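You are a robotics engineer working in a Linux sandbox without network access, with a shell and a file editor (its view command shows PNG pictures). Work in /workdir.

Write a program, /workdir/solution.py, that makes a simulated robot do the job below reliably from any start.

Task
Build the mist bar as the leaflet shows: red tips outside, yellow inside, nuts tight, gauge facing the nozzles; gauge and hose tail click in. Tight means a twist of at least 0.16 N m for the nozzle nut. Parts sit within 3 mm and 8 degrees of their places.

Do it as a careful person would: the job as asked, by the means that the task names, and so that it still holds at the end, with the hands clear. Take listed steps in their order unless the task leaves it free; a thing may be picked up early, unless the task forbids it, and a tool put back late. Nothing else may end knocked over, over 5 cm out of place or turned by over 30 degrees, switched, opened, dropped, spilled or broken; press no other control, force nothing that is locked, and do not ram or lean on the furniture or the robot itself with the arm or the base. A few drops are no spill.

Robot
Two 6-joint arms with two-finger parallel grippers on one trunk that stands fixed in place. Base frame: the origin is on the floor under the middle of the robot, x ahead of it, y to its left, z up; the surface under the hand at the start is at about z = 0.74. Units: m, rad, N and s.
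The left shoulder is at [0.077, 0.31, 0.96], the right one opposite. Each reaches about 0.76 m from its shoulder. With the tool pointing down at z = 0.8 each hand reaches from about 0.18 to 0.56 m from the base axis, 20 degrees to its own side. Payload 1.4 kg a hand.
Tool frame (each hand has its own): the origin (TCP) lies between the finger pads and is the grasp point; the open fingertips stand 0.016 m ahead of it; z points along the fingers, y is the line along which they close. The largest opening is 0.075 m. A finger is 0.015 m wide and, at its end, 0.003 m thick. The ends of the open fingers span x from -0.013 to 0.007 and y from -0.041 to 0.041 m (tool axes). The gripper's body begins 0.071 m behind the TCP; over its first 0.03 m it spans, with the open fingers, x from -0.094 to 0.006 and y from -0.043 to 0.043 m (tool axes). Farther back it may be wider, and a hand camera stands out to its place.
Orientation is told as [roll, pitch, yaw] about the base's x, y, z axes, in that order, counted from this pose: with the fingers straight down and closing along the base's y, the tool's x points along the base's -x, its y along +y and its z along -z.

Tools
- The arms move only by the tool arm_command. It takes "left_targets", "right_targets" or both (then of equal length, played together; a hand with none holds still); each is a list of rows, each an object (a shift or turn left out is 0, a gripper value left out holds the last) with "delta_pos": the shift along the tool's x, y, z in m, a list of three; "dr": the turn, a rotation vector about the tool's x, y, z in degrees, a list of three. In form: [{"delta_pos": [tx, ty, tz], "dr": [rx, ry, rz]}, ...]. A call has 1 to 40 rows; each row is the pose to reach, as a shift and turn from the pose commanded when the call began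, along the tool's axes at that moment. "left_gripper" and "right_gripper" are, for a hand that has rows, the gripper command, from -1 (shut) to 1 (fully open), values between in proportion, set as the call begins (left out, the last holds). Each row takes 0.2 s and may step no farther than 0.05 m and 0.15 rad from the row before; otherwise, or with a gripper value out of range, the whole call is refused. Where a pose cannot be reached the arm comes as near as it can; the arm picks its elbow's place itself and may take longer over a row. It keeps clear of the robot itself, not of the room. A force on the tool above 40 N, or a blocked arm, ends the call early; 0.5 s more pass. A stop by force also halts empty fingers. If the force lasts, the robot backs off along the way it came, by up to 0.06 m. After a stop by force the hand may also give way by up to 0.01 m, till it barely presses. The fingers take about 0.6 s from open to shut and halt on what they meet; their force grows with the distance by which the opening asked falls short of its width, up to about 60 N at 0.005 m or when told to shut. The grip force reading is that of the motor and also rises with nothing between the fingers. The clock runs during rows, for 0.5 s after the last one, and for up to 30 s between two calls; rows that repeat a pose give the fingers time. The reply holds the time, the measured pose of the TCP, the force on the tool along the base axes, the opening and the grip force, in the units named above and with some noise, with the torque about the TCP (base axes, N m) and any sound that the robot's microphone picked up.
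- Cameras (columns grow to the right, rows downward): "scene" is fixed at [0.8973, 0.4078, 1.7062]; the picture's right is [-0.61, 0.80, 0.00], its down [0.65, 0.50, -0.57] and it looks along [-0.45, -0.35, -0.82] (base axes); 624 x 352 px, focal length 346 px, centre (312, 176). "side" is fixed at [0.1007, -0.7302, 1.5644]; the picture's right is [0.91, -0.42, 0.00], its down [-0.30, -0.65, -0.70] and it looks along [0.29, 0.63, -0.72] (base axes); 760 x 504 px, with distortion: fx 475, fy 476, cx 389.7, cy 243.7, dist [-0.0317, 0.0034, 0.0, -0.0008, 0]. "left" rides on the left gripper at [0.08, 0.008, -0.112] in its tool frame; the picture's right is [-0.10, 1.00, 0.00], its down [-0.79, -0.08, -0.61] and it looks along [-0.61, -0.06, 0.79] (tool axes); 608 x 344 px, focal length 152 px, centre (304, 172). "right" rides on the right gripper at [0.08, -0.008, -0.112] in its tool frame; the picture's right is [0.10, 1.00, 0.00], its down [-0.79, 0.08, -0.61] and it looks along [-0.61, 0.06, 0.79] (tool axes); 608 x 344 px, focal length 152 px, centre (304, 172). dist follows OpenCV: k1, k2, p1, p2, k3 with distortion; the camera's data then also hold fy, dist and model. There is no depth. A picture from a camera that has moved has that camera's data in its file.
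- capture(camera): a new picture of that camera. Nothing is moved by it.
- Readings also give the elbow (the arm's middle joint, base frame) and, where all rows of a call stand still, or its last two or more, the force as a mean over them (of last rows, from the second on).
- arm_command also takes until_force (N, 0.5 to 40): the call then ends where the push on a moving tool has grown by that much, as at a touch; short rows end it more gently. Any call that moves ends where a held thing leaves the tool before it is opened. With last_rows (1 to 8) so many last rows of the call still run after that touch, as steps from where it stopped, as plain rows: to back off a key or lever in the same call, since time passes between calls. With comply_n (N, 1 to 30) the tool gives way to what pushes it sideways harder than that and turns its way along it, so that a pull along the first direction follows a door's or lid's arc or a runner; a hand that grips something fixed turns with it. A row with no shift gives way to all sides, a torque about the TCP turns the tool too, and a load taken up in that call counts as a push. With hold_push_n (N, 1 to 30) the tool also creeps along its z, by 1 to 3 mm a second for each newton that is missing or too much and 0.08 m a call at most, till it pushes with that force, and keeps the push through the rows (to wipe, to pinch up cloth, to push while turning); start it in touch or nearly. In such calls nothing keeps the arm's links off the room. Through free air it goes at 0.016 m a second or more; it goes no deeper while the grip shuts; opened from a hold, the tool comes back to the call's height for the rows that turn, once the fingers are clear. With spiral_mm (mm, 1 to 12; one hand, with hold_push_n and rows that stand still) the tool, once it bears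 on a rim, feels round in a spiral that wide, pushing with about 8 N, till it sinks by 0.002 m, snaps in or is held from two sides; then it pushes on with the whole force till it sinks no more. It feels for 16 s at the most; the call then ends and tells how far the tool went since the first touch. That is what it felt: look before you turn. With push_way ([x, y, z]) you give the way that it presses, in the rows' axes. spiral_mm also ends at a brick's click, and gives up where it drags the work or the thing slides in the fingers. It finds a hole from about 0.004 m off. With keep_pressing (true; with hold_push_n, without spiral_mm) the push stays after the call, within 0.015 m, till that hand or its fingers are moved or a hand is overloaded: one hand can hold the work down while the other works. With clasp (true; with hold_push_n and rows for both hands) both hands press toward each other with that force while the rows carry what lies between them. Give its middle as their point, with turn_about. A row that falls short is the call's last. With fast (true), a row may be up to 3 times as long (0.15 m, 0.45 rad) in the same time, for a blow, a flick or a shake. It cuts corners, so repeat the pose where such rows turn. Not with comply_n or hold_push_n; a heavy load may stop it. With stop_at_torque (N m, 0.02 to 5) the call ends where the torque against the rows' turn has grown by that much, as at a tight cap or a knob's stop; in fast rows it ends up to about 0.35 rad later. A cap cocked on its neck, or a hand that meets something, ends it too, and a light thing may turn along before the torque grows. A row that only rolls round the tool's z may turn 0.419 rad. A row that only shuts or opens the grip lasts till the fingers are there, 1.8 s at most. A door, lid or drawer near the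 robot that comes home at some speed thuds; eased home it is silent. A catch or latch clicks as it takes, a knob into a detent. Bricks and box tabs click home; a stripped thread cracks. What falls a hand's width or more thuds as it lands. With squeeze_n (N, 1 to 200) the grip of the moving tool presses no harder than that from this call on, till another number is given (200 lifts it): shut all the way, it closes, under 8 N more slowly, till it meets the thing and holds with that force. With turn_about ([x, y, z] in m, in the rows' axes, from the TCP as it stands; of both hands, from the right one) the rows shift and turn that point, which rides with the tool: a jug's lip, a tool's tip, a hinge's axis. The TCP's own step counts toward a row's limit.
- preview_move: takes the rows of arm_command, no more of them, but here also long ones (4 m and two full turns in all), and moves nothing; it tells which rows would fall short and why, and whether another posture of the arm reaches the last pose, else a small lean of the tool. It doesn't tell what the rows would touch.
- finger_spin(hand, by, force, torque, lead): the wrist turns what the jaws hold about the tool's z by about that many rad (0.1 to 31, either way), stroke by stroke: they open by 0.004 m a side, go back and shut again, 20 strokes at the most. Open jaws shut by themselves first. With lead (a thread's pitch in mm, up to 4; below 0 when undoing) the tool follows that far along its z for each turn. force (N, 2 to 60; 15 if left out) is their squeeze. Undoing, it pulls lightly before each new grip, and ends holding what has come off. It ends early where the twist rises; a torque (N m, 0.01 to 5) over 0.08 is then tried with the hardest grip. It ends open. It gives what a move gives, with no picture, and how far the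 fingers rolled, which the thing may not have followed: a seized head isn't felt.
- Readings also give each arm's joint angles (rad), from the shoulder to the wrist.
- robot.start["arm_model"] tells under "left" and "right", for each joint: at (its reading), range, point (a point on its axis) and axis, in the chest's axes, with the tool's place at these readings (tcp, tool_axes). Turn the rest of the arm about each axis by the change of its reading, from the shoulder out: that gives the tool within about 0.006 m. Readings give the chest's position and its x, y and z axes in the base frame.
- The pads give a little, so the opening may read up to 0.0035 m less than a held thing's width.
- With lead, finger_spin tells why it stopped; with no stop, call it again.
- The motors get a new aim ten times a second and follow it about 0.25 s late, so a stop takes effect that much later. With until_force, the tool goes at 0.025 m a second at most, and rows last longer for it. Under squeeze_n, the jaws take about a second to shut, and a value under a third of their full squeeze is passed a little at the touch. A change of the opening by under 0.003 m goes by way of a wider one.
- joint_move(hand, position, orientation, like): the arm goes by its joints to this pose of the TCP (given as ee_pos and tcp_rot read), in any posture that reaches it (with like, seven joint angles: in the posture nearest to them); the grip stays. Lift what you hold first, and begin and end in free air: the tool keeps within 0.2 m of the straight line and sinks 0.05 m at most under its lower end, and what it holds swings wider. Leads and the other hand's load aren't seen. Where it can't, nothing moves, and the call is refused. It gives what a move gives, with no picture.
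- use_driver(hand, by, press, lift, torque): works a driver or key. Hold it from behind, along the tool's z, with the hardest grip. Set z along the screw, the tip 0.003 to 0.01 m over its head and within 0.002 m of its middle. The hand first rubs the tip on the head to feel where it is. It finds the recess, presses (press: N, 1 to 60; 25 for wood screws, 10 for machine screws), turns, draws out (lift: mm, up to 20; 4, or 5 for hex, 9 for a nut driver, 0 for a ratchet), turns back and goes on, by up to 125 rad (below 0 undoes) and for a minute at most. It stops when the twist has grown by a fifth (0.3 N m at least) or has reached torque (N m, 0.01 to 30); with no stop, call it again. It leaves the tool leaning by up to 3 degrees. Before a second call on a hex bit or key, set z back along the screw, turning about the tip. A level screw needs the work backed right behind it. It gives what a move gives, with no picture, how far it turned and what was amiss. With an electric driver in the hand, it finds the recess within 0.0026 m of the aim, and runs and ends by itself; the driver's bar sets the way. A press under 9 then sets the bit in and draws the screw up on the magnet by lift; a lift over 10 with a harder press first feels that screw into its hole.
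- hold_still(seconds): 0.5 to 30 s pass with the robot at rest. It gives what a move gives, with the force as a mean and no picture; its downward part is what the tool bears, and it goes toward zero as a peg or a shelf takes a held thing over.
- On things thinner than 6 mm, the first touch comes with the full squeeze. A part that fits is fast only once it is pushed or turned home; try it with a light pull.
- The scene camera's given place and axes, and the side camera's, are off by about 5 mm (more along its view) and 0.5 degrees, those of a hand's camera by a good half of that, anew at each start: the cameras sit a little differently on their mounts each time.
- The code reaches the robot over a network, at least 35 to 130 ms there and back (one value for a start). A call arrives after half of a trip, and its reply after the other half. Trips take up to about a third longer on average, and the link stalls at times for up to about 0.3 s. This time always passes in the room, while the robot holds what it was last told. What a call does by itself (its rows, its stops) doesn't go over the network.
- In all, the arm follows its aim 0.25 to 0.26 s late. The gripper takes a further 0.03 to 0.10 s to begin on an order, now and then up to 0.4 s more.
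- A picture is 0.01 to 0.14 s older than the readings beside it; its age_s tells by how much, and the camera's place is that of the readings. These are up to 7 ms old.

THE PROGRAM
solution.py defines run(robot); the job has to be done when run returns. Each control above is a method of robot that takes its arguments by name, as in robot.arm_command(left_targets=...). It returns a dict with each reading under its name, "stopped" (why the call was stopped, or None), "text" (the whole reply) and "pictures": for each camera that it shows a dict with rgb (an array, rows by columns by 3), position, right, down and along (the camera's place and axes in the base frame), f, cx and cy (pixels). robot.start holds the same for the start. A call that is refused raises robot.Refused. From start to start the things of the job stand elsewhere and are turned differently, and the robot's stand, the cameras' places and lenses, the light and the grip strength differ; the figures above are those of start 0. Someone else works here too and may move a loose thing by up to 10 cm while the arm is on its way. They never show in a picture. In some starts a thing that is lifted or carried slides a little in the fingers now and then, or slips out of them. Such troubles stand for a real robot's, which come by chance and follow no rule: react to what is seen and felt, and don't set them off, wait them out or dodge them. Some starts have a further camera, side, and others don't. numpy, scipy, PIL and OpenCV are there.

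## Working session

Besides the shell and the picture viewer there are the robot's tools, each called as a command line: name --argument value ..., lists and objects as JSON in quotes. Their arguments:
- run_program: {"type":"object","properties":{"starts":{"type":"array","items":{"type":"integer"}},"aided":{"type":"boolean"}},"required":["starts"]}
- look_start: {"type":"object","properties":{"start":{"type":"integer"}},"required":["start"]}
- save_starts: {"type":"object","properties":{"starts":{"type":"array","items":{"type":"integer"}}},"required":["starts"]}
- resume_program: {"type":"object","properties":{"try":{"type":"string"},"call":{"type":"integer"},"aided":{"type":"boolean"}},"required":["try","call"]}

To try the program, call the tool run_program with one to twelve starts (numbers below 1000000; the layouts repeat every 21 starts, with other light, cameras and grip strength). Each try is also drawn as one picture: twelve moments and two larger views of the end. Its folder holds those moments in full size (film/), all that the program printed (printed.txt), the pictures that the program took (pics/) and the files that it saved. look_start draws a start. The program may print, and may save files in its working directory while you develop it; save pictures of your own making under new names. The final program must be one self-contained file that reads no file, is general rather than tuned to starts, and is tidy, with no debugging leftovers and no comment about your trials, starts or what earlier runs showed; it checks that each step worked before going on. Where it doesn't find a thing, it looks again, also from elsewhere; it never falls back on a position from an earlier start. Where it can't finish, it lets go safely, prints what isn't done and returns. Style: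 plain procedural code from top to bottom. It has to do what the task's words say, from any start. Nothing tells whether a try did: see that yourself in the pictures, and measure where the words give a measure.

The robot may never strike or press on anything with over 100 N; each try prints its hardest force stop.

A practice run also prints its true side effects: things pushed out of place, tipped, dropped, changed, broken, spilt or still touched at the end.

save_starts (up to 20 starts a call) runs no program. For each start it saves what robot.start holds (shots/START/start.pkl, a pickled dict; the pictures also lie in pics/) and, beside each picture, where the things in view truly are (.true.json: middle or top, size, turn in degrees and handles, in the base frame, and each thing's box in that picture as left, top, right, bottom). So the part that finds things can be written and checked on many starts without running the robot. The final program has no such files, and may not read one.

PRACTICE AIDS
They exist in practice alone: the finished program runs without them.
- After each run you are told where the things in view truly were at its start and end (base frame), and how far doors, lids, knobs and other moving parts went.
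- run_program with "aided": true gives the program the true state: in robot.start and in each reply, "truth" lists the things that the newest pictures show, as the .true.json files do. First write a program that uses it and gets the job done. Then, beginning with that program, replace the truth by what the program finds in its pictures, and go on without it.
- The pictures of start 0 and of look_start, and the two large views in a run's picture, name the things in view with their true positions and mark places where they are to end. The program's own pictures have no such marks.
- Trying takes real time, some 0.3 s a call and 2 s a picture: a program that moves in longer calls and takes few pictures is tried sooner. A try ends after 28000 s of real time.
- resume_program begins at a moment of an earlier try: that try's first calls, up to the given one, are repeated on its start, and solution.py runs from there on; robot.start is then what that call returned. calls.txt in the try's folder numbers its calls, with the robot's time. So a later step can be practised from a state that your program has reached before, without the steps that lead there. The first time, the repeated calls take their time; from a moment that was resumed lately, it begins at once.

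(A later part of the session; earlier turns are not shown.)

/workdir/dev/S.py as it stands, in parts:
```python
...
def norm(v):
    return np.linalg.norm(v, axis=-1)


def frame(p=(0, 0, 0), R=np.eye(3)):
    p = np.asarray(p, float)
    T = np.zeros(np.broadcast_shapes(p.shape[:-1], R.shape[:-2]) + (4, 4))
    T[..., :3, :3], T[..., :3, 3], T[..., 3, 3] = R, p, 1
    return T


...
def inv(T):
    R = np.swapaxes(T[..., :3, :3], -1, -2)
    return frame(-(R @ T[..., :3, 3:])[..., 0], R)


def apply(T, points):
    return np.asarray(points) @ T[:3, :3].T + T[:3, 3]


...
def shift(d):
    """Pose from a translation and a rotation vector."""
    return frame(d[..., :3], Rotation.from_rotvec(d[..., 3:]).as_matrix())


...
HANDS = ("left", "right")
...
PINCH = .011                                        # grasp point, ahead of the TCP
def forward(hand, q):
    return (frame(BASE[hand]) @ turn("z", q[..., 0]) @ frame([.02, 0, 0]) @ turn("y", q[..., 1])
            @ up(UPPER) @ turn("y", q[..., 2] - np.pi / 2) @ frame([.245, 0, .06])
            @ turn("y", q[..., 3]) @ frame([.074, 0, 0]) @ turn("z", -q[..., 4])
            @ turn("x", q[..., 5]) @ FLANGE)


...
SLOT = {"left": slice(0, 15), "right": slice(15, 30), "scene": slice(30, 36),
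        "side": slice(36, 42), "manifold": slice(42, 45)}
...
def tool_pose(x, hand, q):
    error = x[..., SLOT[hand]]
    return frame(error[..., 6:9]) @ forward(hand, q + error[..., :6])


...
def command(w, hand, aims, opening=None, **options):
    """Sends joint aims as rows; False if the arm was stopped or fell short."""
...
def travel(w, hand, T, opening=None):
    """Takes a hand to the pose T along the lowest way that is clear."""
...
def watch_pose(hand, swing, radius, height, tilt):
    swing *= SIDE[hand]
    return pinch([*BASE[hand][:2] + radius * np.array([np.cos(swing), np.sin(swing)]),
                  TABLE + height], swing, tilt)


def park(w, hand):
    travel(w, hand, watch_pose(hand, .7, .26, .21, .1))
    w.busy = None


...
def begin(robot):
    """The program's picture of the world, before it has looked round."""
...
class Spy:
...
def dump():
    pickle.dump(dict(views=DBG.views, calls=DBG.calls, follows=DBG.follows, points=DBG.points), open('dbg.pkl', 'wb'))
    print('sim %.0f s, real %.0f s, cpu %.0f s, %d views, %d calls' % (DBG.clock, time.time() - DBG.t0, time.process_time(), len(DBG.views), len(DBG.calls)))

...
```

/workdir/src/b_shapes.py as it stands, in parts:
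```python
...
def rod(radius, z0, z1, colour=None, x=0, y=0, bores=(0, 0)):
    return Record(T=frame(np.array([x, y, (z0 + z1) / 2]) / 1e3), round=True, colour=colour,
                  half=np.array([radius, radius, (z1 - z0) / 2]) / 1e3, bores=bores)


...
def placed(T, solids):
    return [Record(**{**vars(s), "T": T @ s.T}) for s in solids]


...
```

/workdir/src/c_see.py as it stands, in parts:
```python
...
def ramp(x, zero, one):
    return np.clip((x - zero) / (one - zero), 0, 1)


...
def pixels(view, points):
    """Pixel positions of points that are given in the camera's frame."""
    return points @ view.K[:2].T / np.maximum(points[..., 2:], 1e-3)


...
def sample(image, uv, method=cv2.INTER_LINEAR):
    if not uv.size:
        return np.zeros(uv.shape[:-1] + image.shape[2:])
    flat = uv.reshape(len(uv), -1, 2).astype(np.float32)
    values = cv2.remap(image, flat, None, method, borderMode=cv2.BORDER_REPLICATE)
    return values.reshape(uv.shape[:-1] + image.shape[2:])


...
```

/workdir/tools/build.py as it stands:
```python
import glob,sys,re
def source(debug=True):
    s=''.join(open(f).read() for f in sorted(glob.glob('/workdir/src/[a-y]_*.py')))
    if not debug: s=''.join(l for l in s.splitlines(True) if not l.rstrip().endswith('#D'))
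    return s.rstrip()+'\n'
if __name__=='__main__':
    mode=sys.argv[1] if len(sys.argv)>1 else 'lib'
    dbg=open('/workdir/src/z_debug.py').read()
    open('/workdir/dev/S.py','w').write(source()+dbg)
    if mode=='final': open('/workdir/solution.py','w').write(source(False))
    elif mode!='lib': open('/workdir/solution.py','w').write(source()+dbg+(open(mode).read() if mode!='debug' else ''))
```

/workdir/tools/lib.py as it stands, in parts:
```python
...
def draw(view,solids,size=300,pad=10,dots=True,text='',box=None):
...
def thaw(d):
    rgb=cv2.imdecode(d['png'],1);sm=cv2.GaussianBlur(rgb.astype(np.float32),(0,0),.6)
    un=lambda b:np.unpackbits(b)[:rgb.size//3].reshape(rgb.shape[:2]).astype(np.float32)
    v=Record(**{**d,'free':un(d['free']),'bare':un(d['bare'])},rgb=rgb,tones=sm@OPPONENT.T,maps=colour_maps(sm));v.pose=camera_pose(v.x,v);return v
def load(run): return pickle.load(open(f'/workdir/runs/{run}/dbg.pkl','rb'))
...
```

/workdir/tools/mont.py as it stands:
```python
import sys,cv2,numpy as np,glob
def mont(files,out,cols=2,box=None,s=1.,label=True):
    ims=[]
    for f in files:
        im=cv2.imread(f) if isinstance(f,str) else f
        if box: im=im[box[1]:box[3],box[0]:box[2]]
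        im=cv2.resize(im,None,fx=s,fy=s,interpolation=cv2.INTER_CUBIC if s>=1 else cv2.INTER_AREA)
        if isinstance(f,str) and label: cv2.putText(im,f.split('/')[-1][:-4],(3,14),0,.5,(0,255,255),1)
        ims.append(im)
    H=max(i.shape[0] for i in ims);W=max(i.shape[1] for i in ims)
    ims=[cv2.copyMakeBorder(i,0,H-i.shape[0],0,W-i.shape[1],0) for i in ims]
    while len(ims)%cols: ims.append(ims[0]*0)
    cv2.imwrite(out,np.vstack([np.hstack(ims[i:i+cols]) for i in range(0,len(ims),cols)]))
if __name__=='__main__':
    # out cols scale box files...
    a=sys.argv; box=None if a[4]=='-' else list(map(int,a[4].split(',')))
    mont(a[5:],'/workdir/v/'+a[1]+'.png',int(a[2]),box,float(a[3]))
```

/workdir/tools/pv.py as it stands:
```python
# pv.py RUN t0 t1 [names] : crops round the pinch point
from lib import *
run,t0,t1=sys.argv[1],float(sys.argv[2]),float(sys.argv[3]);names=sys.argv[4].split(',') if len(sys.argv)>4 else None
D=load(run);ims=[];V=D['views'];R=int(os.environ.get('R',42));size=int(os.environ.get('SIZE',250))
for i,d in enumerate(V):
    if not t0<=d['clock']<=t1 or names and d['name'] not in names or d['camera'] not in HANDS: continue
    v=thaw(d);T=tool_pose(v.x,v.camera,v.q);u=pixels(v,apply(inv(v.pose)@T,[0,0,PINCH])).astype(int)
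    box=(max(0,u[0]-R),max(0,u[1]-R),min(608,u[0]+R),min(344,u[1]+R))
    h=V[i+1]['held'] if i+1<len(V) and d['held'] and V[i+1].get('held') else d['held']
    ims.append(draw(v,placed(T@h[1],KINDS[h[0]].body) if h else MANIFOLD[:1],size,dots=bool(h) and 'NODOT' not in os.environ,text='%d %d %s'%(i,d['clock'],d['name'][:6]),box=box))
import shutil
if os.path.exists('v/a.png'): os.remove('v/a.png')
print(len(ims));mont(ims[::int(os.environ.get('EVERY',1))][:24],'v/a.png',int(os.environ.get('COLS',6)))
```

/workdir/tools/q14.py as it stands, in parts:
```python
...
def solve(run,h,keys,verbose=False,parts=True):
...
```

```bash
cd /workdir; python tools/q14.py rot,sag rot,gain rot,link rot,scale rot,back! rot,el rot,skew rot,sin rot,back,skew,sag,gain,link,scale,f! | cut -c1-480
```

```text
rot,sag              225/0.43   200/0.92   426/0.64    80/0.55   328/0.40    82/0.60
rot,gain             207/0.42   187/0.91   420/0.61    82/0.61   320/0.43    79/0.55
rot,link             238/0.45   203/0.88   418/0.61    88/0.60   336/0.37    78/0.61
rot,scale            250/0.48   217/0.87   443/0.64    98/0.32   359/0.40   101/0.66
    {'dq': [7.3, 28.6, -0.3, -15.2, 17.8, 53.8], 'b': [-2.3, -1.4, 5.8], 'mt': [1.3, 0.0, -4.9], 'mr': [8.6, -2.9, -2.3], 'rot': [0.9, -17.6], 'back': [-2.2, -0.8, -0.2, 0.1, -0.7, 0.3]} [-0.2 -0.3 -0.   7.1]
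    {'dq': [1.3, 17.0, -1.5, 10.3, 4.4, 53.7], 'b': [2.9, -2.6, 5.6], 'mt': [0.7, 1.8, 3.7], 'mr': [5.1, 3.4, 2.7], 'rot': [-2.4, -3.0], 'back': [-1.9, -0.7, -0.3, 0.2, -0.8, -1.1]} [-0.2 -0.5 -0.3  6.3]
    {'dq': [-8.8, 16.6, -2.6, 43.1, -34.3, 7.6], 'b': [8.8, -3.4, -3.2], 'mt': [-2.1, -0.7, -4.9], 'mr': [7.9, 1.0, 1.7], 'rot': [4.7, -20.1], 'back': [-3.3, -0.8, -0.2, -0.8, -0.8, -1.2]} [ 0.1  0.2 -0.7 -3.4]
    {'dq': [-0.5, 30.4, -5.7, 64.9, -22.0, 72.6], 'b': [12.6, -5.2, -0.9], 'mt': [-0.7, -1.2, -0.7], 'mr': [-0.8, -3.9, -1.8], 'rot': [-7.1, -24.7], 'back': [1.1, -2.6, 0.4, 1.2, 0.1, -0.5]} [-0.   0.3 -0.1 -8.2]
    {'dq': [4.2, 18.3, -8.6, -4.1, 5.0, -15.7], 'b': [-3.3, -0.5, 1.1], 'mt': [-1.6, -0.2, -1.9], 'mr': [-0.4, 1.8, 1.9], 'rot': [2.8, -13.7], 'back': [-2.8, -0.7, -0.2, -0.7, 1.1, -0.7]} [-0.3 -1.1 -0.6  6.1]
    {'dq': [10.7, 17.6, 3.2, 41.0, 29.9, -71.5], 'b': [8.1, 4.2, 1.5], 'mt': [0.0, 2.1, -1.2], 'mr': [-2.3, -1.0, -1.5], 'rot': [1.9, -11.6], 'back': [1.5, 0.0, -4.1, 0.1, 0.2, 0.1]} [ 0.3  0.1 -0.1  5.8]
rot,back!            198/0.44   171/0.68   422/0.61    80/0.53   304/0.44    71/0.62
rot,el               216/0.44   176/0.73   441/0.69    75/0.72   312/0.48    80/0.70
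rot,skew             244/0.49   211/0.90   428/0.63    91/0.43   340/0.42    97/0.62
rot,sin              197/0.47   178/0.85   404/0.59    65/0.33   313/0.38    66/0.52
    {'dq': [7.9, 6.5, 3.6, -8.9, 19.2, 57.0], 'b': [-0.6, -1.7, 1.7], 'mt': [1.4, 0.6, -3.0], 'mr': [5.5, -4.3, -3.3], 'rot': [1.1, -16.4], 'back': [-2.1, -0.8, -0.2, 0.2, 0.3, 0.7], 'skew': [0.3, 1.0, 0.8, -2.9], 'sag': [13.0, -2.8, 6.1], 'gain': [1.1, 2.4, 3.0, 1.0, -8.2, 1.2], 'link': [-0.3, -1.0, -0.8, -0.3], 'scale': [-2.3], 'f': [-2.9]} [-0.4  0.2  0.2  6.4]
    {'dq': [5.0, -3.2, -5.8, 14.1, 1.2, 55.4], 'b': [0.6, -4.1, 3.7], 'mt': [0.6, 1.2, 4.1], 'mr': [4.6, 1.1, 1.0], 'rot': [-3.8, -0.0], 'back': [-1.8, -0.9, -0.0, 0.2, -1.0, -1.9], 'skew': [-2.6, -0.2, 1.7, 0.0], 'sag': [12.5, 5.0, 4.7], 'gain': [-6.8, -0.2, 0.8, 0.8, -4.2, -0.9], 'link': [1.2, 0.5, 1.1, -0.0], 'scale': [1.6], 'f': [2.0]} [-0.3 -0.3 -0.5  6.6]
    {'dq': [-8.9, 5.0, -11.9, 46.0, -40.3, 11.1], 'b': [9.8, -3.5, -4.0], 'mt': [-2.0, -0.6, -4.3], 'mr': [7.8, -1.1, 0.1], 'rot': [3.2, -14.9], 'back': [-2.7, -0.9, -0.2, -0.7, -1.1, -0.5], 'skew': [-4.4, 1.5, 1.7, -2.8], 'sag': [11.1, 9.4, -7.3], 'gain': [0.4, -0.7, 1.9, -4.2, -1.1, -1.1], 'link': [-0.1, -1.3, -0.7, -1.1], 'scale': [2.8], 'f': [-3.4]} [ 0.3  0.1 -0.9 -1.6]
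    {'dq': [0.1, 13.6, -0.5, 66.0, -24.6, 75.0], 'b': [14.1, -4.8, -3.7], 'mt': [-1.0, 0.0, -0.7], 'mr': [1.4, -5.5, -2.8], 'rot': [-5.7, -24.1], 'back': [1.4, -2.2, 0.4, 1.1, -0.0, 0.0], 'skew': [-2.5, -0.1, 0.9, -1.9], 'sag': [16.6, -8.4, 4.7], 'gain': [0.4, 2.0, 4.8, 3.8, 0.0, -1.4], 'link': [-0.8, -0.7, -0.6, 0.4], 'scale': [-3.0], 'f': [1.2]} [-0.1  0.1 -0.1 -7. ]
    {'dq': [4.0, 4.2, -0.5, -4.6, -1.2, -13.5], 'b': [-0.2, -0.5, -0.6], 'mt': [-1.6, 0.2, -1.4], 'mr': [-2.0, 0.3, 0.7], 'rot': [1.9, -8.3], 'back': [-2.6, -0.8, -0.0, -0.7, 1.2, -0.5], 'skew': [-3.7, -0.5, -0.1, -0.3], 'sag': [0.5, 2.5, 0.5], 'gain': [2.4, 2.7, -2.3, -1.7, -1.2, 1.1], 'link': [-1.2, -0.1, 0.2, -0.5], 'scale': [-1.4], 'f': [-2.2]} [-0.4 -0.4 -0.5  6.4]
    {'dq': [9.1, 8.4, -0.1, 45.9, 31.0, -71.4], 'b': [9.1, 4.8, -0.6], 'mt': [0.0, 1.8, -0.5], 'mr': [-1.8, -1.8, -2.1], 'rot': [1.9, -8.9], 'back': [1.2, -0.3, -2.6, -1.0, 0.4, 0.6], 'skew': [-4.6, 3.2, 4.3, 0.4], 'sag': [10.2, -3.3, -4.0], 'gain': [0.5, -0.0, -0.5, -0.2, -2.8, -0.6], 'link': [-0.1, -1.0, -0.3, -2.6], 'scale': [-2.6], 'f': [0.7]} [-0.1 -0.2 -0.1  5.5]
rot,back,skew,sag,gain,link,scale,f!   146/0.38   124/0.50   338/0.56    67/0.48   259/0.32    49/0.51
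```

```bash
cd /workdir; cat > tools/q15.py <<'EOF'
from lib import *
for run,h in (('013_start14','right'),('013_start14','left'),('013_start1','left'),('013_start15','left')):
    F=[f for f in load(run)['follows'] if f['hand']==h and f['learn']>0 and len(f['path'])>2]
    q=np.array([f['q'] for f in F]);e=np.array([f['path'][-1] for f in F])-q;L=e+np.array([f['lead'] for f in F]);way=np.array([f['way'] for f in F]);v=np.array([f['path'][-1]-f['path'][-2] for f in F]);le=np.array([f['learn'] for f in F])
    a2=q[:,1];a3=q[:,1]+q[:,2]-np.pi/2;a4=a3+q[:,3]
    X={1:[np.sin(a2),np.cos(a3-.24),np.cos(a4)],2:[np.cos(a3-.24),np.cos(a4)],3:[np.cos(a4)*np.cos(q[:,4])],4:[np.sin(a4)*np.sin(q[:,4])],5:[np.cos(a4)*np.sin(q[:,5])],0:[]}
    print(run,h,len(F))
    for j in range(6):
        for name,mk in (('trav',le<.5),('desc',le>.5)):
            m=(way[:,j]>=0)&mk;s=way[m,j]*2-1.;A=np.c_[tuple([s*0+1,s]+[x[m] for x in X[j]])];c=np.linalg.solve(A.T@A+1e-3*np.eye(A.shape[1]),A.T@L[m,j])
            print('  j%d %s n=%d up=%.1f err %5.1f+-%4.1f res %4.1f'%(j+1,name,m.sum(),way[m,j].mean(),e[m,j].mean()*1e3,e[m,j].std()*1e3,(L[m,j]-A@c).std()*1e3),(c*1e3).round(0).astype(int),end='')
        print()
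EOF
python tools/q15.py
```

```text
013_start14 right 94
  j1 trav n=75 up=0.0 err  -0.3+- 2.4 res  2.1 [-2  2]  j1 desc n=19 up=0.0 err   1.0+- 1.7 res  1.7 [-2  2]
  j2 trav n=75 up=1.0 err  -0.4+- 4.3 res  3.7 [-5 12  4  2  2]  j2 desc n=19 up=1.0 err   0.3+- 3.0 res  2.8 [ 14  14   6 -19 -13]
  j3 trav n=75 up=1.0 err  -0.8+- 5.1 res  4.8 [-7  3 11 -1]  j3 desc n=19 up=0.6 err   2.4+- 4.1 res  3.5 [ 11   6  -5 -12]
  j4 trav n=75 up=0.0 err   1.2+- 4.7 res  4.1 [-3  3 -5]  j4 desc n=19 up=0.0 err  -4.5+- 6.0 res  5.5 [ -3   3 -13]
  j5 trav n=75 up=0.0 err  -0.7+- 2.9 res  2.7 [-4  4  2]  j5 desc n=19 up=0.0 err   0.7+- 2.1 res  1.9 [-4  4  5]
  j6 trav n=75 up=0.0 err  -0.6+- 3.0 res  2.9 [-3  3  1]  j6 desc n=19 up=0.0 err   1.2+- 1.3 res  1.1 [-3  3 -3]
013_start14 left 29
  j1 trav n=27 up=0.0 err  -0.4+- 2.1 res  1.8 [-3  3]  j1 desc n=2 up=0.0 err   3.1+- 1.3 res  0.8 [-1  1]
  j2 trav n=27 up=0.9 err  -0.3+- 4.0 res  3.2 [  9  14  -6 -13   8]  j2 desc n=2 up=1.0 err  -0.1+- 1.3 res  1.8 [ 5  5 -7  6  8]
  j3 trav n=27 up=1.0 err  -1.6+- 4.4 res  4.0 [-7 -7 20  5]  j3 desc n=2 up=1.0 err   2.8+- 1.1 res  0.5 [ 4  4  2 -1]
  j4 trav n=27 up=0.0 err   1.2+- 4.6 res  4.1 [-2  2 -5]  j4 desc n=2 up=0.0 err  -4.0+- 1.2 res  0.1 [-5  5 -1]
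  j5 trav n=27 up=0.0 err  -0.6+- 2.4 res  1.8 [-4  4  1]  j5 desc n=2 up=0.0 err   3.2+- 0.9 res  0.7 [-1  1 -3]
  j6 trav n=27 up=0.0 err  -0.6+- 3.2 res  2.6 [-4  4  2]  j6 desc n=2 up=0.0 err   3.7+- 1.6 res  1.6 [-1  1 -4]
013_start1 left 58
  j1 trav n=49 up=0.0 err  -0.2+- 2.0 res  2.0 [-3  3]  j1 desc n=9 up=0.0 err   0.5+- 1.9 res  1.3 [-3  3]
  j2 trav n=49 up=1.0 err   0.2+- 5.5 res  4.5 [-5 14 -5  1  2]  j2 desc n=9 up=1.0 err  -0.9+- 2.9 res  2.9 [  8   8   3  -5 -10]
  j3 trav n=49 up=1.0 err  -0.2+- 4.9 res  4.6 [-1 -1  7  2]  j3 desc n=9 up=0.9 err  -0.5+- 3.3 res  1.9 [-19   4  25  13]
  j4 trav n=49 up=0.0 err  -0.6+- 6.5 res  5.8 [-3  3 -6]  j4 desc n=9 up=0.0 err  -0.5+- 4.8 res  4.1 [-6  6  4]
  j5 trav n=49 up=0.0 err  -0.1+- 2.4 res  2.3 [-4  4  1]  j5 desc n=9 up=0.0 err   0.7+- 3.0 res  2.2 [-4  4  2]
  j6 trav n=49 up=0.0 err  -0.6+- 2.9 res  2.6 [-4  4  1]  j6 desc n=9 up=0.0 err   1.3+- 1.7 res  1.4 [-3  3 -1]
013_start15 left 48
  j1 trav n=41 up=0.0 err  -0.5+- 2.5 res  2.1 [-3  3]  j1 desc n=7 up=0.0 err   1.7+- 1.6 res  1.2 [-2  2]
  j2 trav n=41 up=0.9 err   0.2+- 3.9 res  3.1 [-12  12   0  10   9]  j2 desc n=7 up=1.0 err  -0.7+- 2.3 res  1.9 [2 2 8 5 2]
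  j3 trav n=41 up=1.0 err  -1.0+- 5.5 res  4.6 [ 3  3  1 -7]  j3 desc n=7 up=0.4 err  -0.3+- 2.2 res  1.3 [-5  8 -2  5]
  j4 trav n=41 up=0.0 err   0.6+- 5.9 res  5.1 [-3  3 -1]  j4 desc n=7 up=0.0 err  -0.4+- 3.3 res  3.3 [-5  5  2]
  j5 trav n=41 up=0.0 err  -1.1+- 3.3 res  2.6 [-4  4  1]  j5 desc n=7 up=0.0 err   2.9+- 2.0 res  1.3 [-3  3  5]
  j6 trav n=41 up=0.0 err  -0.1+- 3.4 res  2.9 [-2  2 -3]  j6 desc n=7 up=0.0 err   1.1+- 1.2 res  1.4 [-2  2  6]
```

```bash
cd /workdir; cat > dev/m_fric.py <<'EOF'

def run(robot):
    w = begin(Spy(robot)); rng = np.random.default_rng(0); h = 'right'; arm = w.arm[h]
    try:
        for hand in HANDS: park(w, hand)
        travel(w, h, watch_pose(h, .4, .48, .13, .6), .02); q0 = arm.q; sg = np.array([1, -1, -1, 1, 1, 1]) / 1e3
        Pr = dict(s60=[60, 60, 0], s30=[60, 60, 30, 0], s15=[60, 60, 45, 30, 15, 0], s8=[60, 60, 40, 32, 24, 16, 8, 0], s4=[60, 60, 36, 28, 20, 16, 12, 8, 4, 0], ease=[60, 60, 40, 26, 16, 9, 4, 1.5, 0],
                  dither=[40, -30, 24, -19, 15, -12, 9, -7, 5, -3, 0], s15w=[60, 60, 45, 30, 15, 0, 0, 0, 0])
        for name, p in Pr.items():
            L = []
            for i in range(12):
                q = q0 + rng.uniform(-1, 1, 6) * (.004 if i < 6 else .08)
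                command(w, h, [q + a * sg for a in p]); L.append((q - arm.q) * 1e3)
            L = np.array(L); print(name, 'mean', L.mean(0).round(1), 'near', L[1:6].std(0).round(1), 'far', L[6:].std(0).round(1))
        for step in (1, 2.5):
            command(w, h, [q0 + a * sg for a in Pr['s8']]); Q = [arm.q]
            for i in range(1, 15): command(w, h, [q0 - i * step * sg]); Q.append(arm.q)
            print('creep', step); print((np.diff(Q, axis=0) / -sg).T.round(1))
    except Exception: traceback.print_exc(file=sys.stdout)
    dump()
EOF
python tools/build.py dev/m_fric.py; python tools/pv.py 013_start1 296 380 take,regard;  python - <<'EOF'
import sys; sys.path.insert(0,'tools')
from lib import *
for c in load('013_start1')['calls']:
    if 312<c['clock']<326: print(c['clock'],((c['aim']-c['q'])*1e3).round(),c['F'],c['gap'],forward('left',c['q'])[:3,3])
EOF
grep -A1 "!" runs/013_start1/out.txt | cut -c1-600
```

```text
12
313.5 [ -8.  12.  -2. -15. -12.  -7.] [-1.2, 0.7, -0.3] 0.0269 [0.4081 0.3458 0.8086]
316.8 [ -5.  10.   2.  -5. -10. -10.] [-1.0, 1.0, 3.0] 0.0269 [0.3966 0.3364 0.7932]
319.5 [ -5.  10.   6. -12.  -8.  -8.] [0.7, 0.1, 0.6] 0.0269 [0.3959 0.337  0.7767]
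320.4 [-3. 10.  2. -6.  2. -7.] [-0.1, 0.6, 1.6] 0.0269 [0.394  0.3358 0.7758]
321.6 [-3. 14.  3. 10.  4. -6.] [-0.4, 0.2, 0.6] 0.0105 [0.3983 0.3365 0.7794]
322.9 [  1. -13.  -8.   4.   1.   1.] [1.2, 0.6, -2.9] 0.0105 [0.3962 0.3361 0.7901]
324.8 [ -2.  16.   3. -16.  -1.  -0.] [-1.8, 0.5, 4.0] 0.0105 [0.3954 0.3367 0.7782]
325.8 [ -5.  20.   4. -13.  -8.  -8.] [-0.8, -0.5, 2.7] 0.0105 [0.3971 0.3363 0.7783]
 322    ! left stopped in row 2 (left hand): the force on the tool passed its limit at 40 N (the readings are from after the stop); the commanded pose is now the measured one {} [-0.4, 0.2, 0.6]
 322    gap 0.0105 50.7
```

run_program --starts '[14]' --aided true

```text
start 14: the program ran to its end; ended at 271 s after 131 calls; force stops 0; side effects: none; picture: runs/014_start14/film.png
truly, at the start (base frame, m): mist bar manifold middle [0.625, -0.002, 0.775], turned 101.0 degrees; nozzle strainer middle [0.616, 0.449, 0.755], turned 122.0 degrees; red spray tip middle [0.552, 0.235, 0.757], turned -147.0 degrees; nozzle strainer middle [0.489, -0.003, 0.755], turned 31.0 degrees; yellow spray tip middle [0.424, -0.066, 0.749], turned -169.0 degrees; nozzle strainer middle [0.395, 0.274, 0.755], turned 178.0 degrees; yellow spray tip middle [0.476, 0.332, 0.757], turned -88.0 degrees; nozzle strainer middle [0.627, 0.377, 0.763], turned -85.0 degrees; red spray tip middle [0.703, 0.158, 0.757], turned 141.0 degrees; nozzle nut middle [0.401, -0.402, 0.751], turned -179.0 degrees; nozzle nut middle [0.561, -0.35, 0.759], turned -88.0 degrees; nozzle nut middle [0.402, -0.355, 0.751], turned 74.0 degrees; nozzle nut middle [0.493, -0.09, 0.751], turned -63.0 degrees; pressure gauge middle [0.422, 0.449, 0.779], turned -44.0 degrees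; hose tail middle [0.69, -0.25, 0.776], turned 20.0 degrees; white fittings board middle [0.576, -0.31, 0.749], turned -92.0 degrees
truly, at the end (base frame, m): mist bar manifold middle [0.625, -0.002, 0.775], turned 101.0 degrees; nozzle strainer middle [0.616, 0.449, 0.755], turned 122.0 degrees; red spray tip middle [0.552, 0.235, 0.757], turned -147.0 degrees; nozzle strainer middle [0.489, -0.003, 0.755], turned 31.0 degrees; yellow spray tip middle [0.424, -0.066, 0.749], turned -169.0 degrees; nozzle strainer middle [0.395, 0.274, 0.755], turned 178.0 degrees; yellow spray tip middle [0.476, 0.332, 0.757], turned -88.0 degrees; nozzle strainer middle [0.627, 0.377, 0.763], turned -85.0 degrees; red spray tip middle [0.703, 0.158, 0.757], turned 141.0 degrees; nozzle nut middle [0.401, -0.402, 0.751], turned -179.0 degrees; nozzle nut middle [0.561, -0.35, 0.759], turned -88.0 degrees; nozzle nut middle [0.402, -0.355, 0.751], turned 74.0 degrees; nozzle nut middle [0.493, -0.09, 0.751], turned -63.0 degrees; pressure gauge middle [0.422, 0.449, 0.779], turned -44.0 degrees; hose tail middle [0.69, -0.25, 0.776], turned 20.0 degrees; white fittings board middle [0.576, -0.31, 0.749], turned -92.0 degrees
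s60 mean [-2.8 12.9  9.3 -8.1 -4.6 -6.2] near [3.6 4.2 5.7 3.3 2.8 2.6] far [3.5 2.6 6.7 3.2 3.3 3.3]
s30 mean [-3.3 13.1  5.9 -5.8 -4.4 -6.6] near [2.8 3.8 6.3 5.3 2.3 3.4] far [1.2 6.8 9.3 5.8 2.1 1.8]
s15 mean [-5.  12.3  5.8 -9.  -8.5 -8.5] near [1.7 4.1 6.7 4.5 3.2 1.2] far [0.8 2.1 4.5 4.3 1.6 1.9]
s8 mean [-5.  14.5  0.3 -3.4 -8.1 -6. ] near [1.6 3.5 3.6 2.7 2.2 1.4] far [3.  1.7 5.3 6.2 3.6 2.9]
s4 mean [-5.5 13.3  2.2 -4.1 -8.  -5.8] near [1.5 2.2 4.1 3.6 1.8 1.4] far [2.4 1.1 1.5 2.  4.1 2. ]
ease mean [-5.2 12.7  2.7 -4.6 -8.8 -5.7] near [0.7 1.4 2.4 2.9 2.3 1.8] far [1.3 3.2 2.6 2.1 2.2 2.8]
dither mean [-1.2 -1.1 -1.9 -1.4 -1.6 -0.1] near [1.5 4.2 7.6 3.3 2.  1.7] far [1.  4.2 3.1 2.5 1.3 1.3]
s15w mean [-4.8 12.9  4.  -8.  -7.7 -6.3] near [0.6 5.4 4.6 2.1 1.4 1.3] far [0.8 2.7 6.3 4.  2.9 1.5]
creep 1
[[ 0.3 -0.2  2.4  3.  -0.   2.9  1.  -0.2 -0.   1.9 -0.4 -0.7  2.2  0.2]
 [ 0.  -0.2  0.8  4.9  0.2 -0.4 -0.2  0.   0.   4.6  3.5 -0.2  3.2  0.1]
 [ 2.1  7.1 -0.3  0.2  0.1 -0.8  6.8  0.8  0.  -0.4 -0.7  0.4 -0.  -0.1]
 [ 2.1  6.9 -0.4  1.   0.3 -1.1  6.3  0.8 -0.  -0.7  0.9  2.4 -0.7 -0. ]
 [ 0.6 -1.9  1.4  7.7  0.  -0.2  0.5 -0.1 -0.   1.8 -0.2 -0.4  5.9  0.1]
 [ 1.  -0.1  2.   5.6 -0.   2.4  0.8 -0.2 -0.  -0.1 -0.3 -0.5  6.   0.2]]
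creep 2.5
[[ 2.4  3.3  1.   3.3  3.2 -0.   2.3  3.5  2.4  3.7  0.2  4.8  1.3  1.7]
 [ 0.6  2.6  0.4  6.9  1.3  1.4  2.9  2.2  2.6  6.1 -0.1  2.1 -0.2  2.9]
 [ 1.1  5.2  2.9  4.5  1.8 -0.4  2.9  4.4  0.1  1.8  0.2  0.6 11.9 -1.7]
 [ 0.4  6.2  3.4  4.4  1.1  0.   3.8  3.4  1.   0.5  0.3  0.5 10.4 -2.5]
 [-0.8  3.5  3.5  3.9  0.6 -0.   6.2  3.1 -0.8  3.5  0.1  3.   0.2  4. ]
 [-1.2  1.8  4.   7.  -0.6  0.   3.6  2.9 -1.2  7.3  0.2  4.9  0.3  4.8]]
sim 270 s, real 149 s, cpu 1 s, 0 views, 129 calls
```

View /workdir/v/a.png

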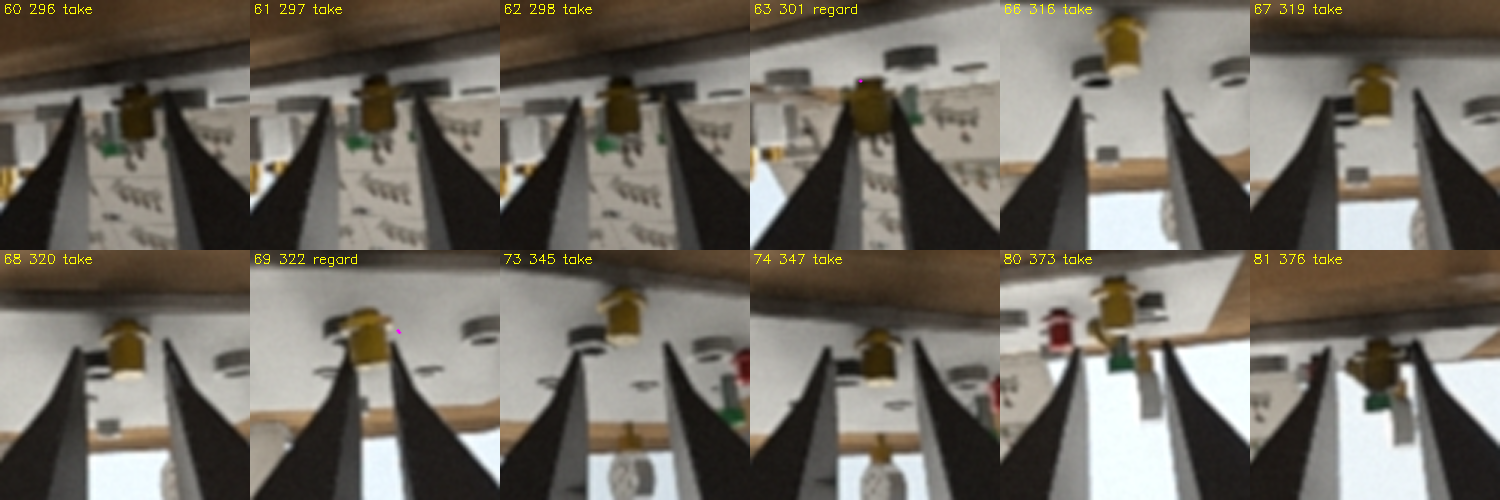

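```bash
cd /workdir; cat > tools/q16.py <<'EOF'
from lib import *
def wire(a, b):
    a, b = np.array(a) / 1e3, np.array(b) / 1e3
    R = Rotation.align_vectors([b - a], [[0, 0, 1]])[0].as_matrix()
    return placed(frame(a, R), [rod(.05, 0, norm(b - a) * 1e3)])[0]
def model(g):
    return [wire((a[0],s*(g+a[1]),a[2]),(b[0],s*(g+b[1]),b[2])) for s in (-1,1) for a,b in (((5,0,16),(-30,0,-19)),((5,0,16),(5,2,16)),((5,2,16),(8,7,-12)),((8,7,-12),(11,26,-56)))]
ims=[];O=[]
runs=sorted(glob.glob('runs/011*'))+['runs/013_start1','runs/013_start15']
for r in runs:
    D=load(r[5:])
    for h in HANDS:
        V=[thaw(d) for d in D['views'][:18] if d['camera']==h]
        v=V[0];v.rgb=np.mean([u.rgb for u in V],0).astype(np.uint8);v.tones=np.mean([u.tones for u in V],0);v.pose=v.mount;v.free=v.free*0+1
        O.append((r,h,v))
pickle.dump(O,open('/tmp/fing.pkl','wb'))
for r,h,v in O[6:8]+O[-2:]:
    ims.append(draw(v,model(v.gap*500),380,box=(255,155,355,255),text=r+h))
mont(ims,'v/a.png',4)
D=load('013_start1')
for i in (60,62,74,81):
    v=thaw(D['views'][i]);u=pixels(v,apply(inv(v.pose)@tool_pose(v.x,v.camera,v.q),[0,0.002,PINCH])).astype(int);print(v.rgb[u[1]-2:u[1]+3,u[0]-1:u[0]+2].mean((0,1)),v.maps['yellow'][u[1],u[0]])
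EOF
rm -f v/a.png; python tools/q16.py 2>&1 | grep -v -i warn
```

```text
[43.5333 31.4     6.2667] 1.0
[51.3333 39.4667 14.6   ] 0.5009778
[77.7333 66.3333 39.1333] 0.4234449
[46.6667 36.2667 16.8667] 0.0
```

View /workdir/v/a.png

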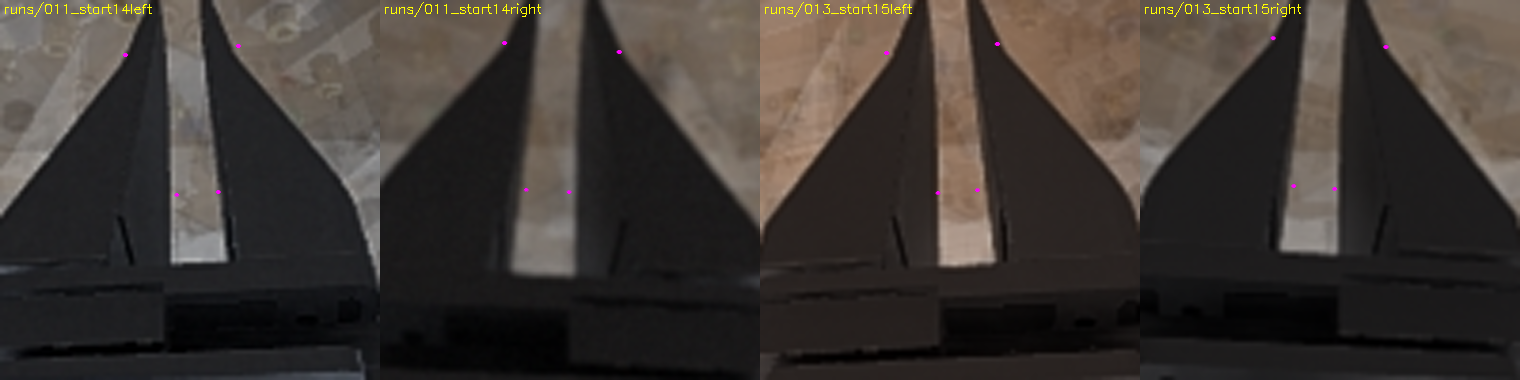

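```bash
cd /workdir; cat > tools/q17.py <<'EOF'
from lib import *
E=[];ims=[]
for r,h,v in pickle.load(open('/tmp/fing.pkl','rb')):
    due=pixels(v,apply(inv(v.mount),[.005,0,.016]))
    steps=np.arange(-15,15,.1);patch=due+np.stack(np.meshgrid(steps,steps),-1)
    light=sample(v.tones,patch,cv2.INTER_CUBIC)[...,0]
    dark=ramp(light/np.percentile(light,70,axis=1,keepdims=True),.8,.5)
    t=dark.sum(1)*.1;end=np.flatnonzero(t<2)[-1];col=dark[end:end+60].sum(0);u=col@steps/col.sum()
    E.append((u,steps[end]));x=load(r[5:])['views'][-1]['x'] if '013' in r else None
    if x is not None: print(r,h,np.round(E[-1],2),(pixels(v,apply(inv(v.mount@shift(x[SLOT[h]][-6:])),[.005,0,.016]))-due).round(2))
    im=cv2.cvtColor(np.clip(light*1.5,0,255).astype(np.uint8),cv2.COLOR_GRAY2BGR);cv2.circle(im,(int((u+15)*10),end),4,(0,0,255),-1);ims.append(im[::2,::2])
E=np.array(E).reshape(-1,2,2);print(E.mean(0),E.std(0),E[3],sep='\n');mont(ims,'v/a.png',10)
EOF
rm -f v/a.png; python tools/q17.py
```

```text
runs/013_start1 left [2.33 1.8 ] [2.88 5.8 ]
runs/013_start1 right [-0.2  0.2] [-1.46  0.78]
runs/013_start15 left [ 1.93 -0.7 ] [2.1  1.93]
runs/013_start15 right [-0.23 -1.6 ] [0.09 1.68]
[[ 1.4012  0.1071]
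 [-0.3602 -0.7357]]
[[2.0518 2.094 ]
 [1.8585 1.8223]]
[[-0.2426  0.3   ]
 [-0.106  -1.6   ]]
```

View /workdir/v/a.png

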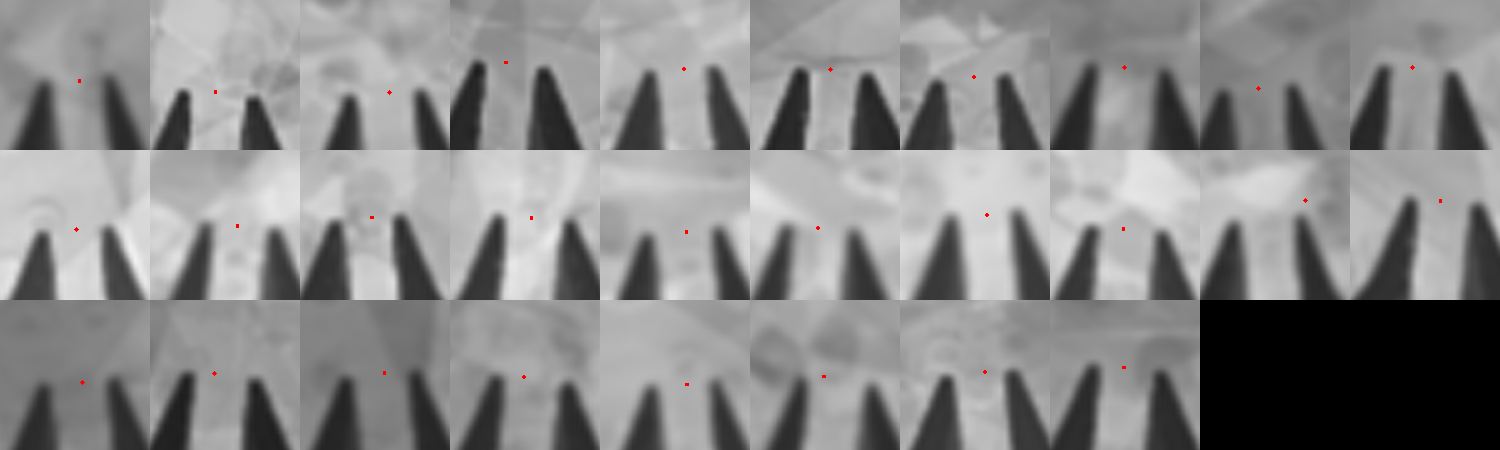

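```bash
cd /workdir; cat > tools/q17.py <<'EOF'
from lib import *
E=[];ims=[]
FINGERTIP = np.array([(5, 0, 16), (5, 1.8, 16), (-4, 0, 16), (7, 6.5, -4), (-19, 0, -4)]) / 1e3
for r,h,v in pickle.load(open('/tmp/fing.pkl','rb')):
    due=pixels(v,apply(inv(v.mount),FINGERTIP[0]))
    steps=np.arange(-20,20,.1);light=sample(v.tones,due+np.stack(np.meshgrid(steps,steps),-1),cv2.INTER_CUBIC)[...,0]
    shape=np.ones_like(light)
    for side in (-1,1):
        uv=pixels(v,apply(inv(v.mount),(FINGERTIP+[0,v.gap/2,0])*[1,side,1]))
        cv2.fillConvexPoly(shape,cv2.convexHull(np.round((uv-due)*10+200).astype(np.int32)),0)
    _,score,_,at=cv2.minMaxLoc(cv2.matchTemplate(light,cv2.GaussianBlur(shape,(0,0),8)[160:270,90:310],cv2.TM_CCOEFF_NORMED))
    e=(np.array(at)-[90,160])/10;E.append((*e,score));x=load(r[5:])['views'][-1]['x'] if '013' in r else None
    if x is not None: print(r,h,np.round(E[-1],2),(pixels(v,apply(inv(v.mount@shift(x[SLOT[h]][-6:])),[.005,0,.016]))-due).round(2))
    im=cv2.cvtColor(np.clip(light*1.5,0,255).astype(np.uint8),cv2.COLOR_GRAY2BGR)
    cv2.drawContours(im,cv2.findContours((shape<.5).astype(np.uint8),0,1)[0],-1,(0,0,255),2,offset=tuple((e*10).astype(int).tolist()));ims.append(im[130:330:2,50:350:2])
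E=np.array(E).reshape(-1,2,3);print(E.mean(0),E.std(0),E[...,2].min(),sep='\n');mont(ims,'v/a.png',10)
EOF
rm -f v/a.png; python tools/q17.py
```

```text
runs/013_start1 left [1.5  1.6  0.96] [2.88 5.8 ]
runs/013_start1 right [2.4  1.5  0.92] [-1.46  0.78]
runs/013_start15 left [ 0.7  -0.6   0.95] [2.1  1.93]
runs/013_start15 right [ 0.3  -1.7   0.93] [0.09 1.68]
[[ 0.1286  0.2357  0.9588]
 [ 0.6643 -0.65    0.9456]]
[[1.5397 1.5664 0.0111]
 [1.8309 2.0611 0.0194]]
0.9034749269485474
```

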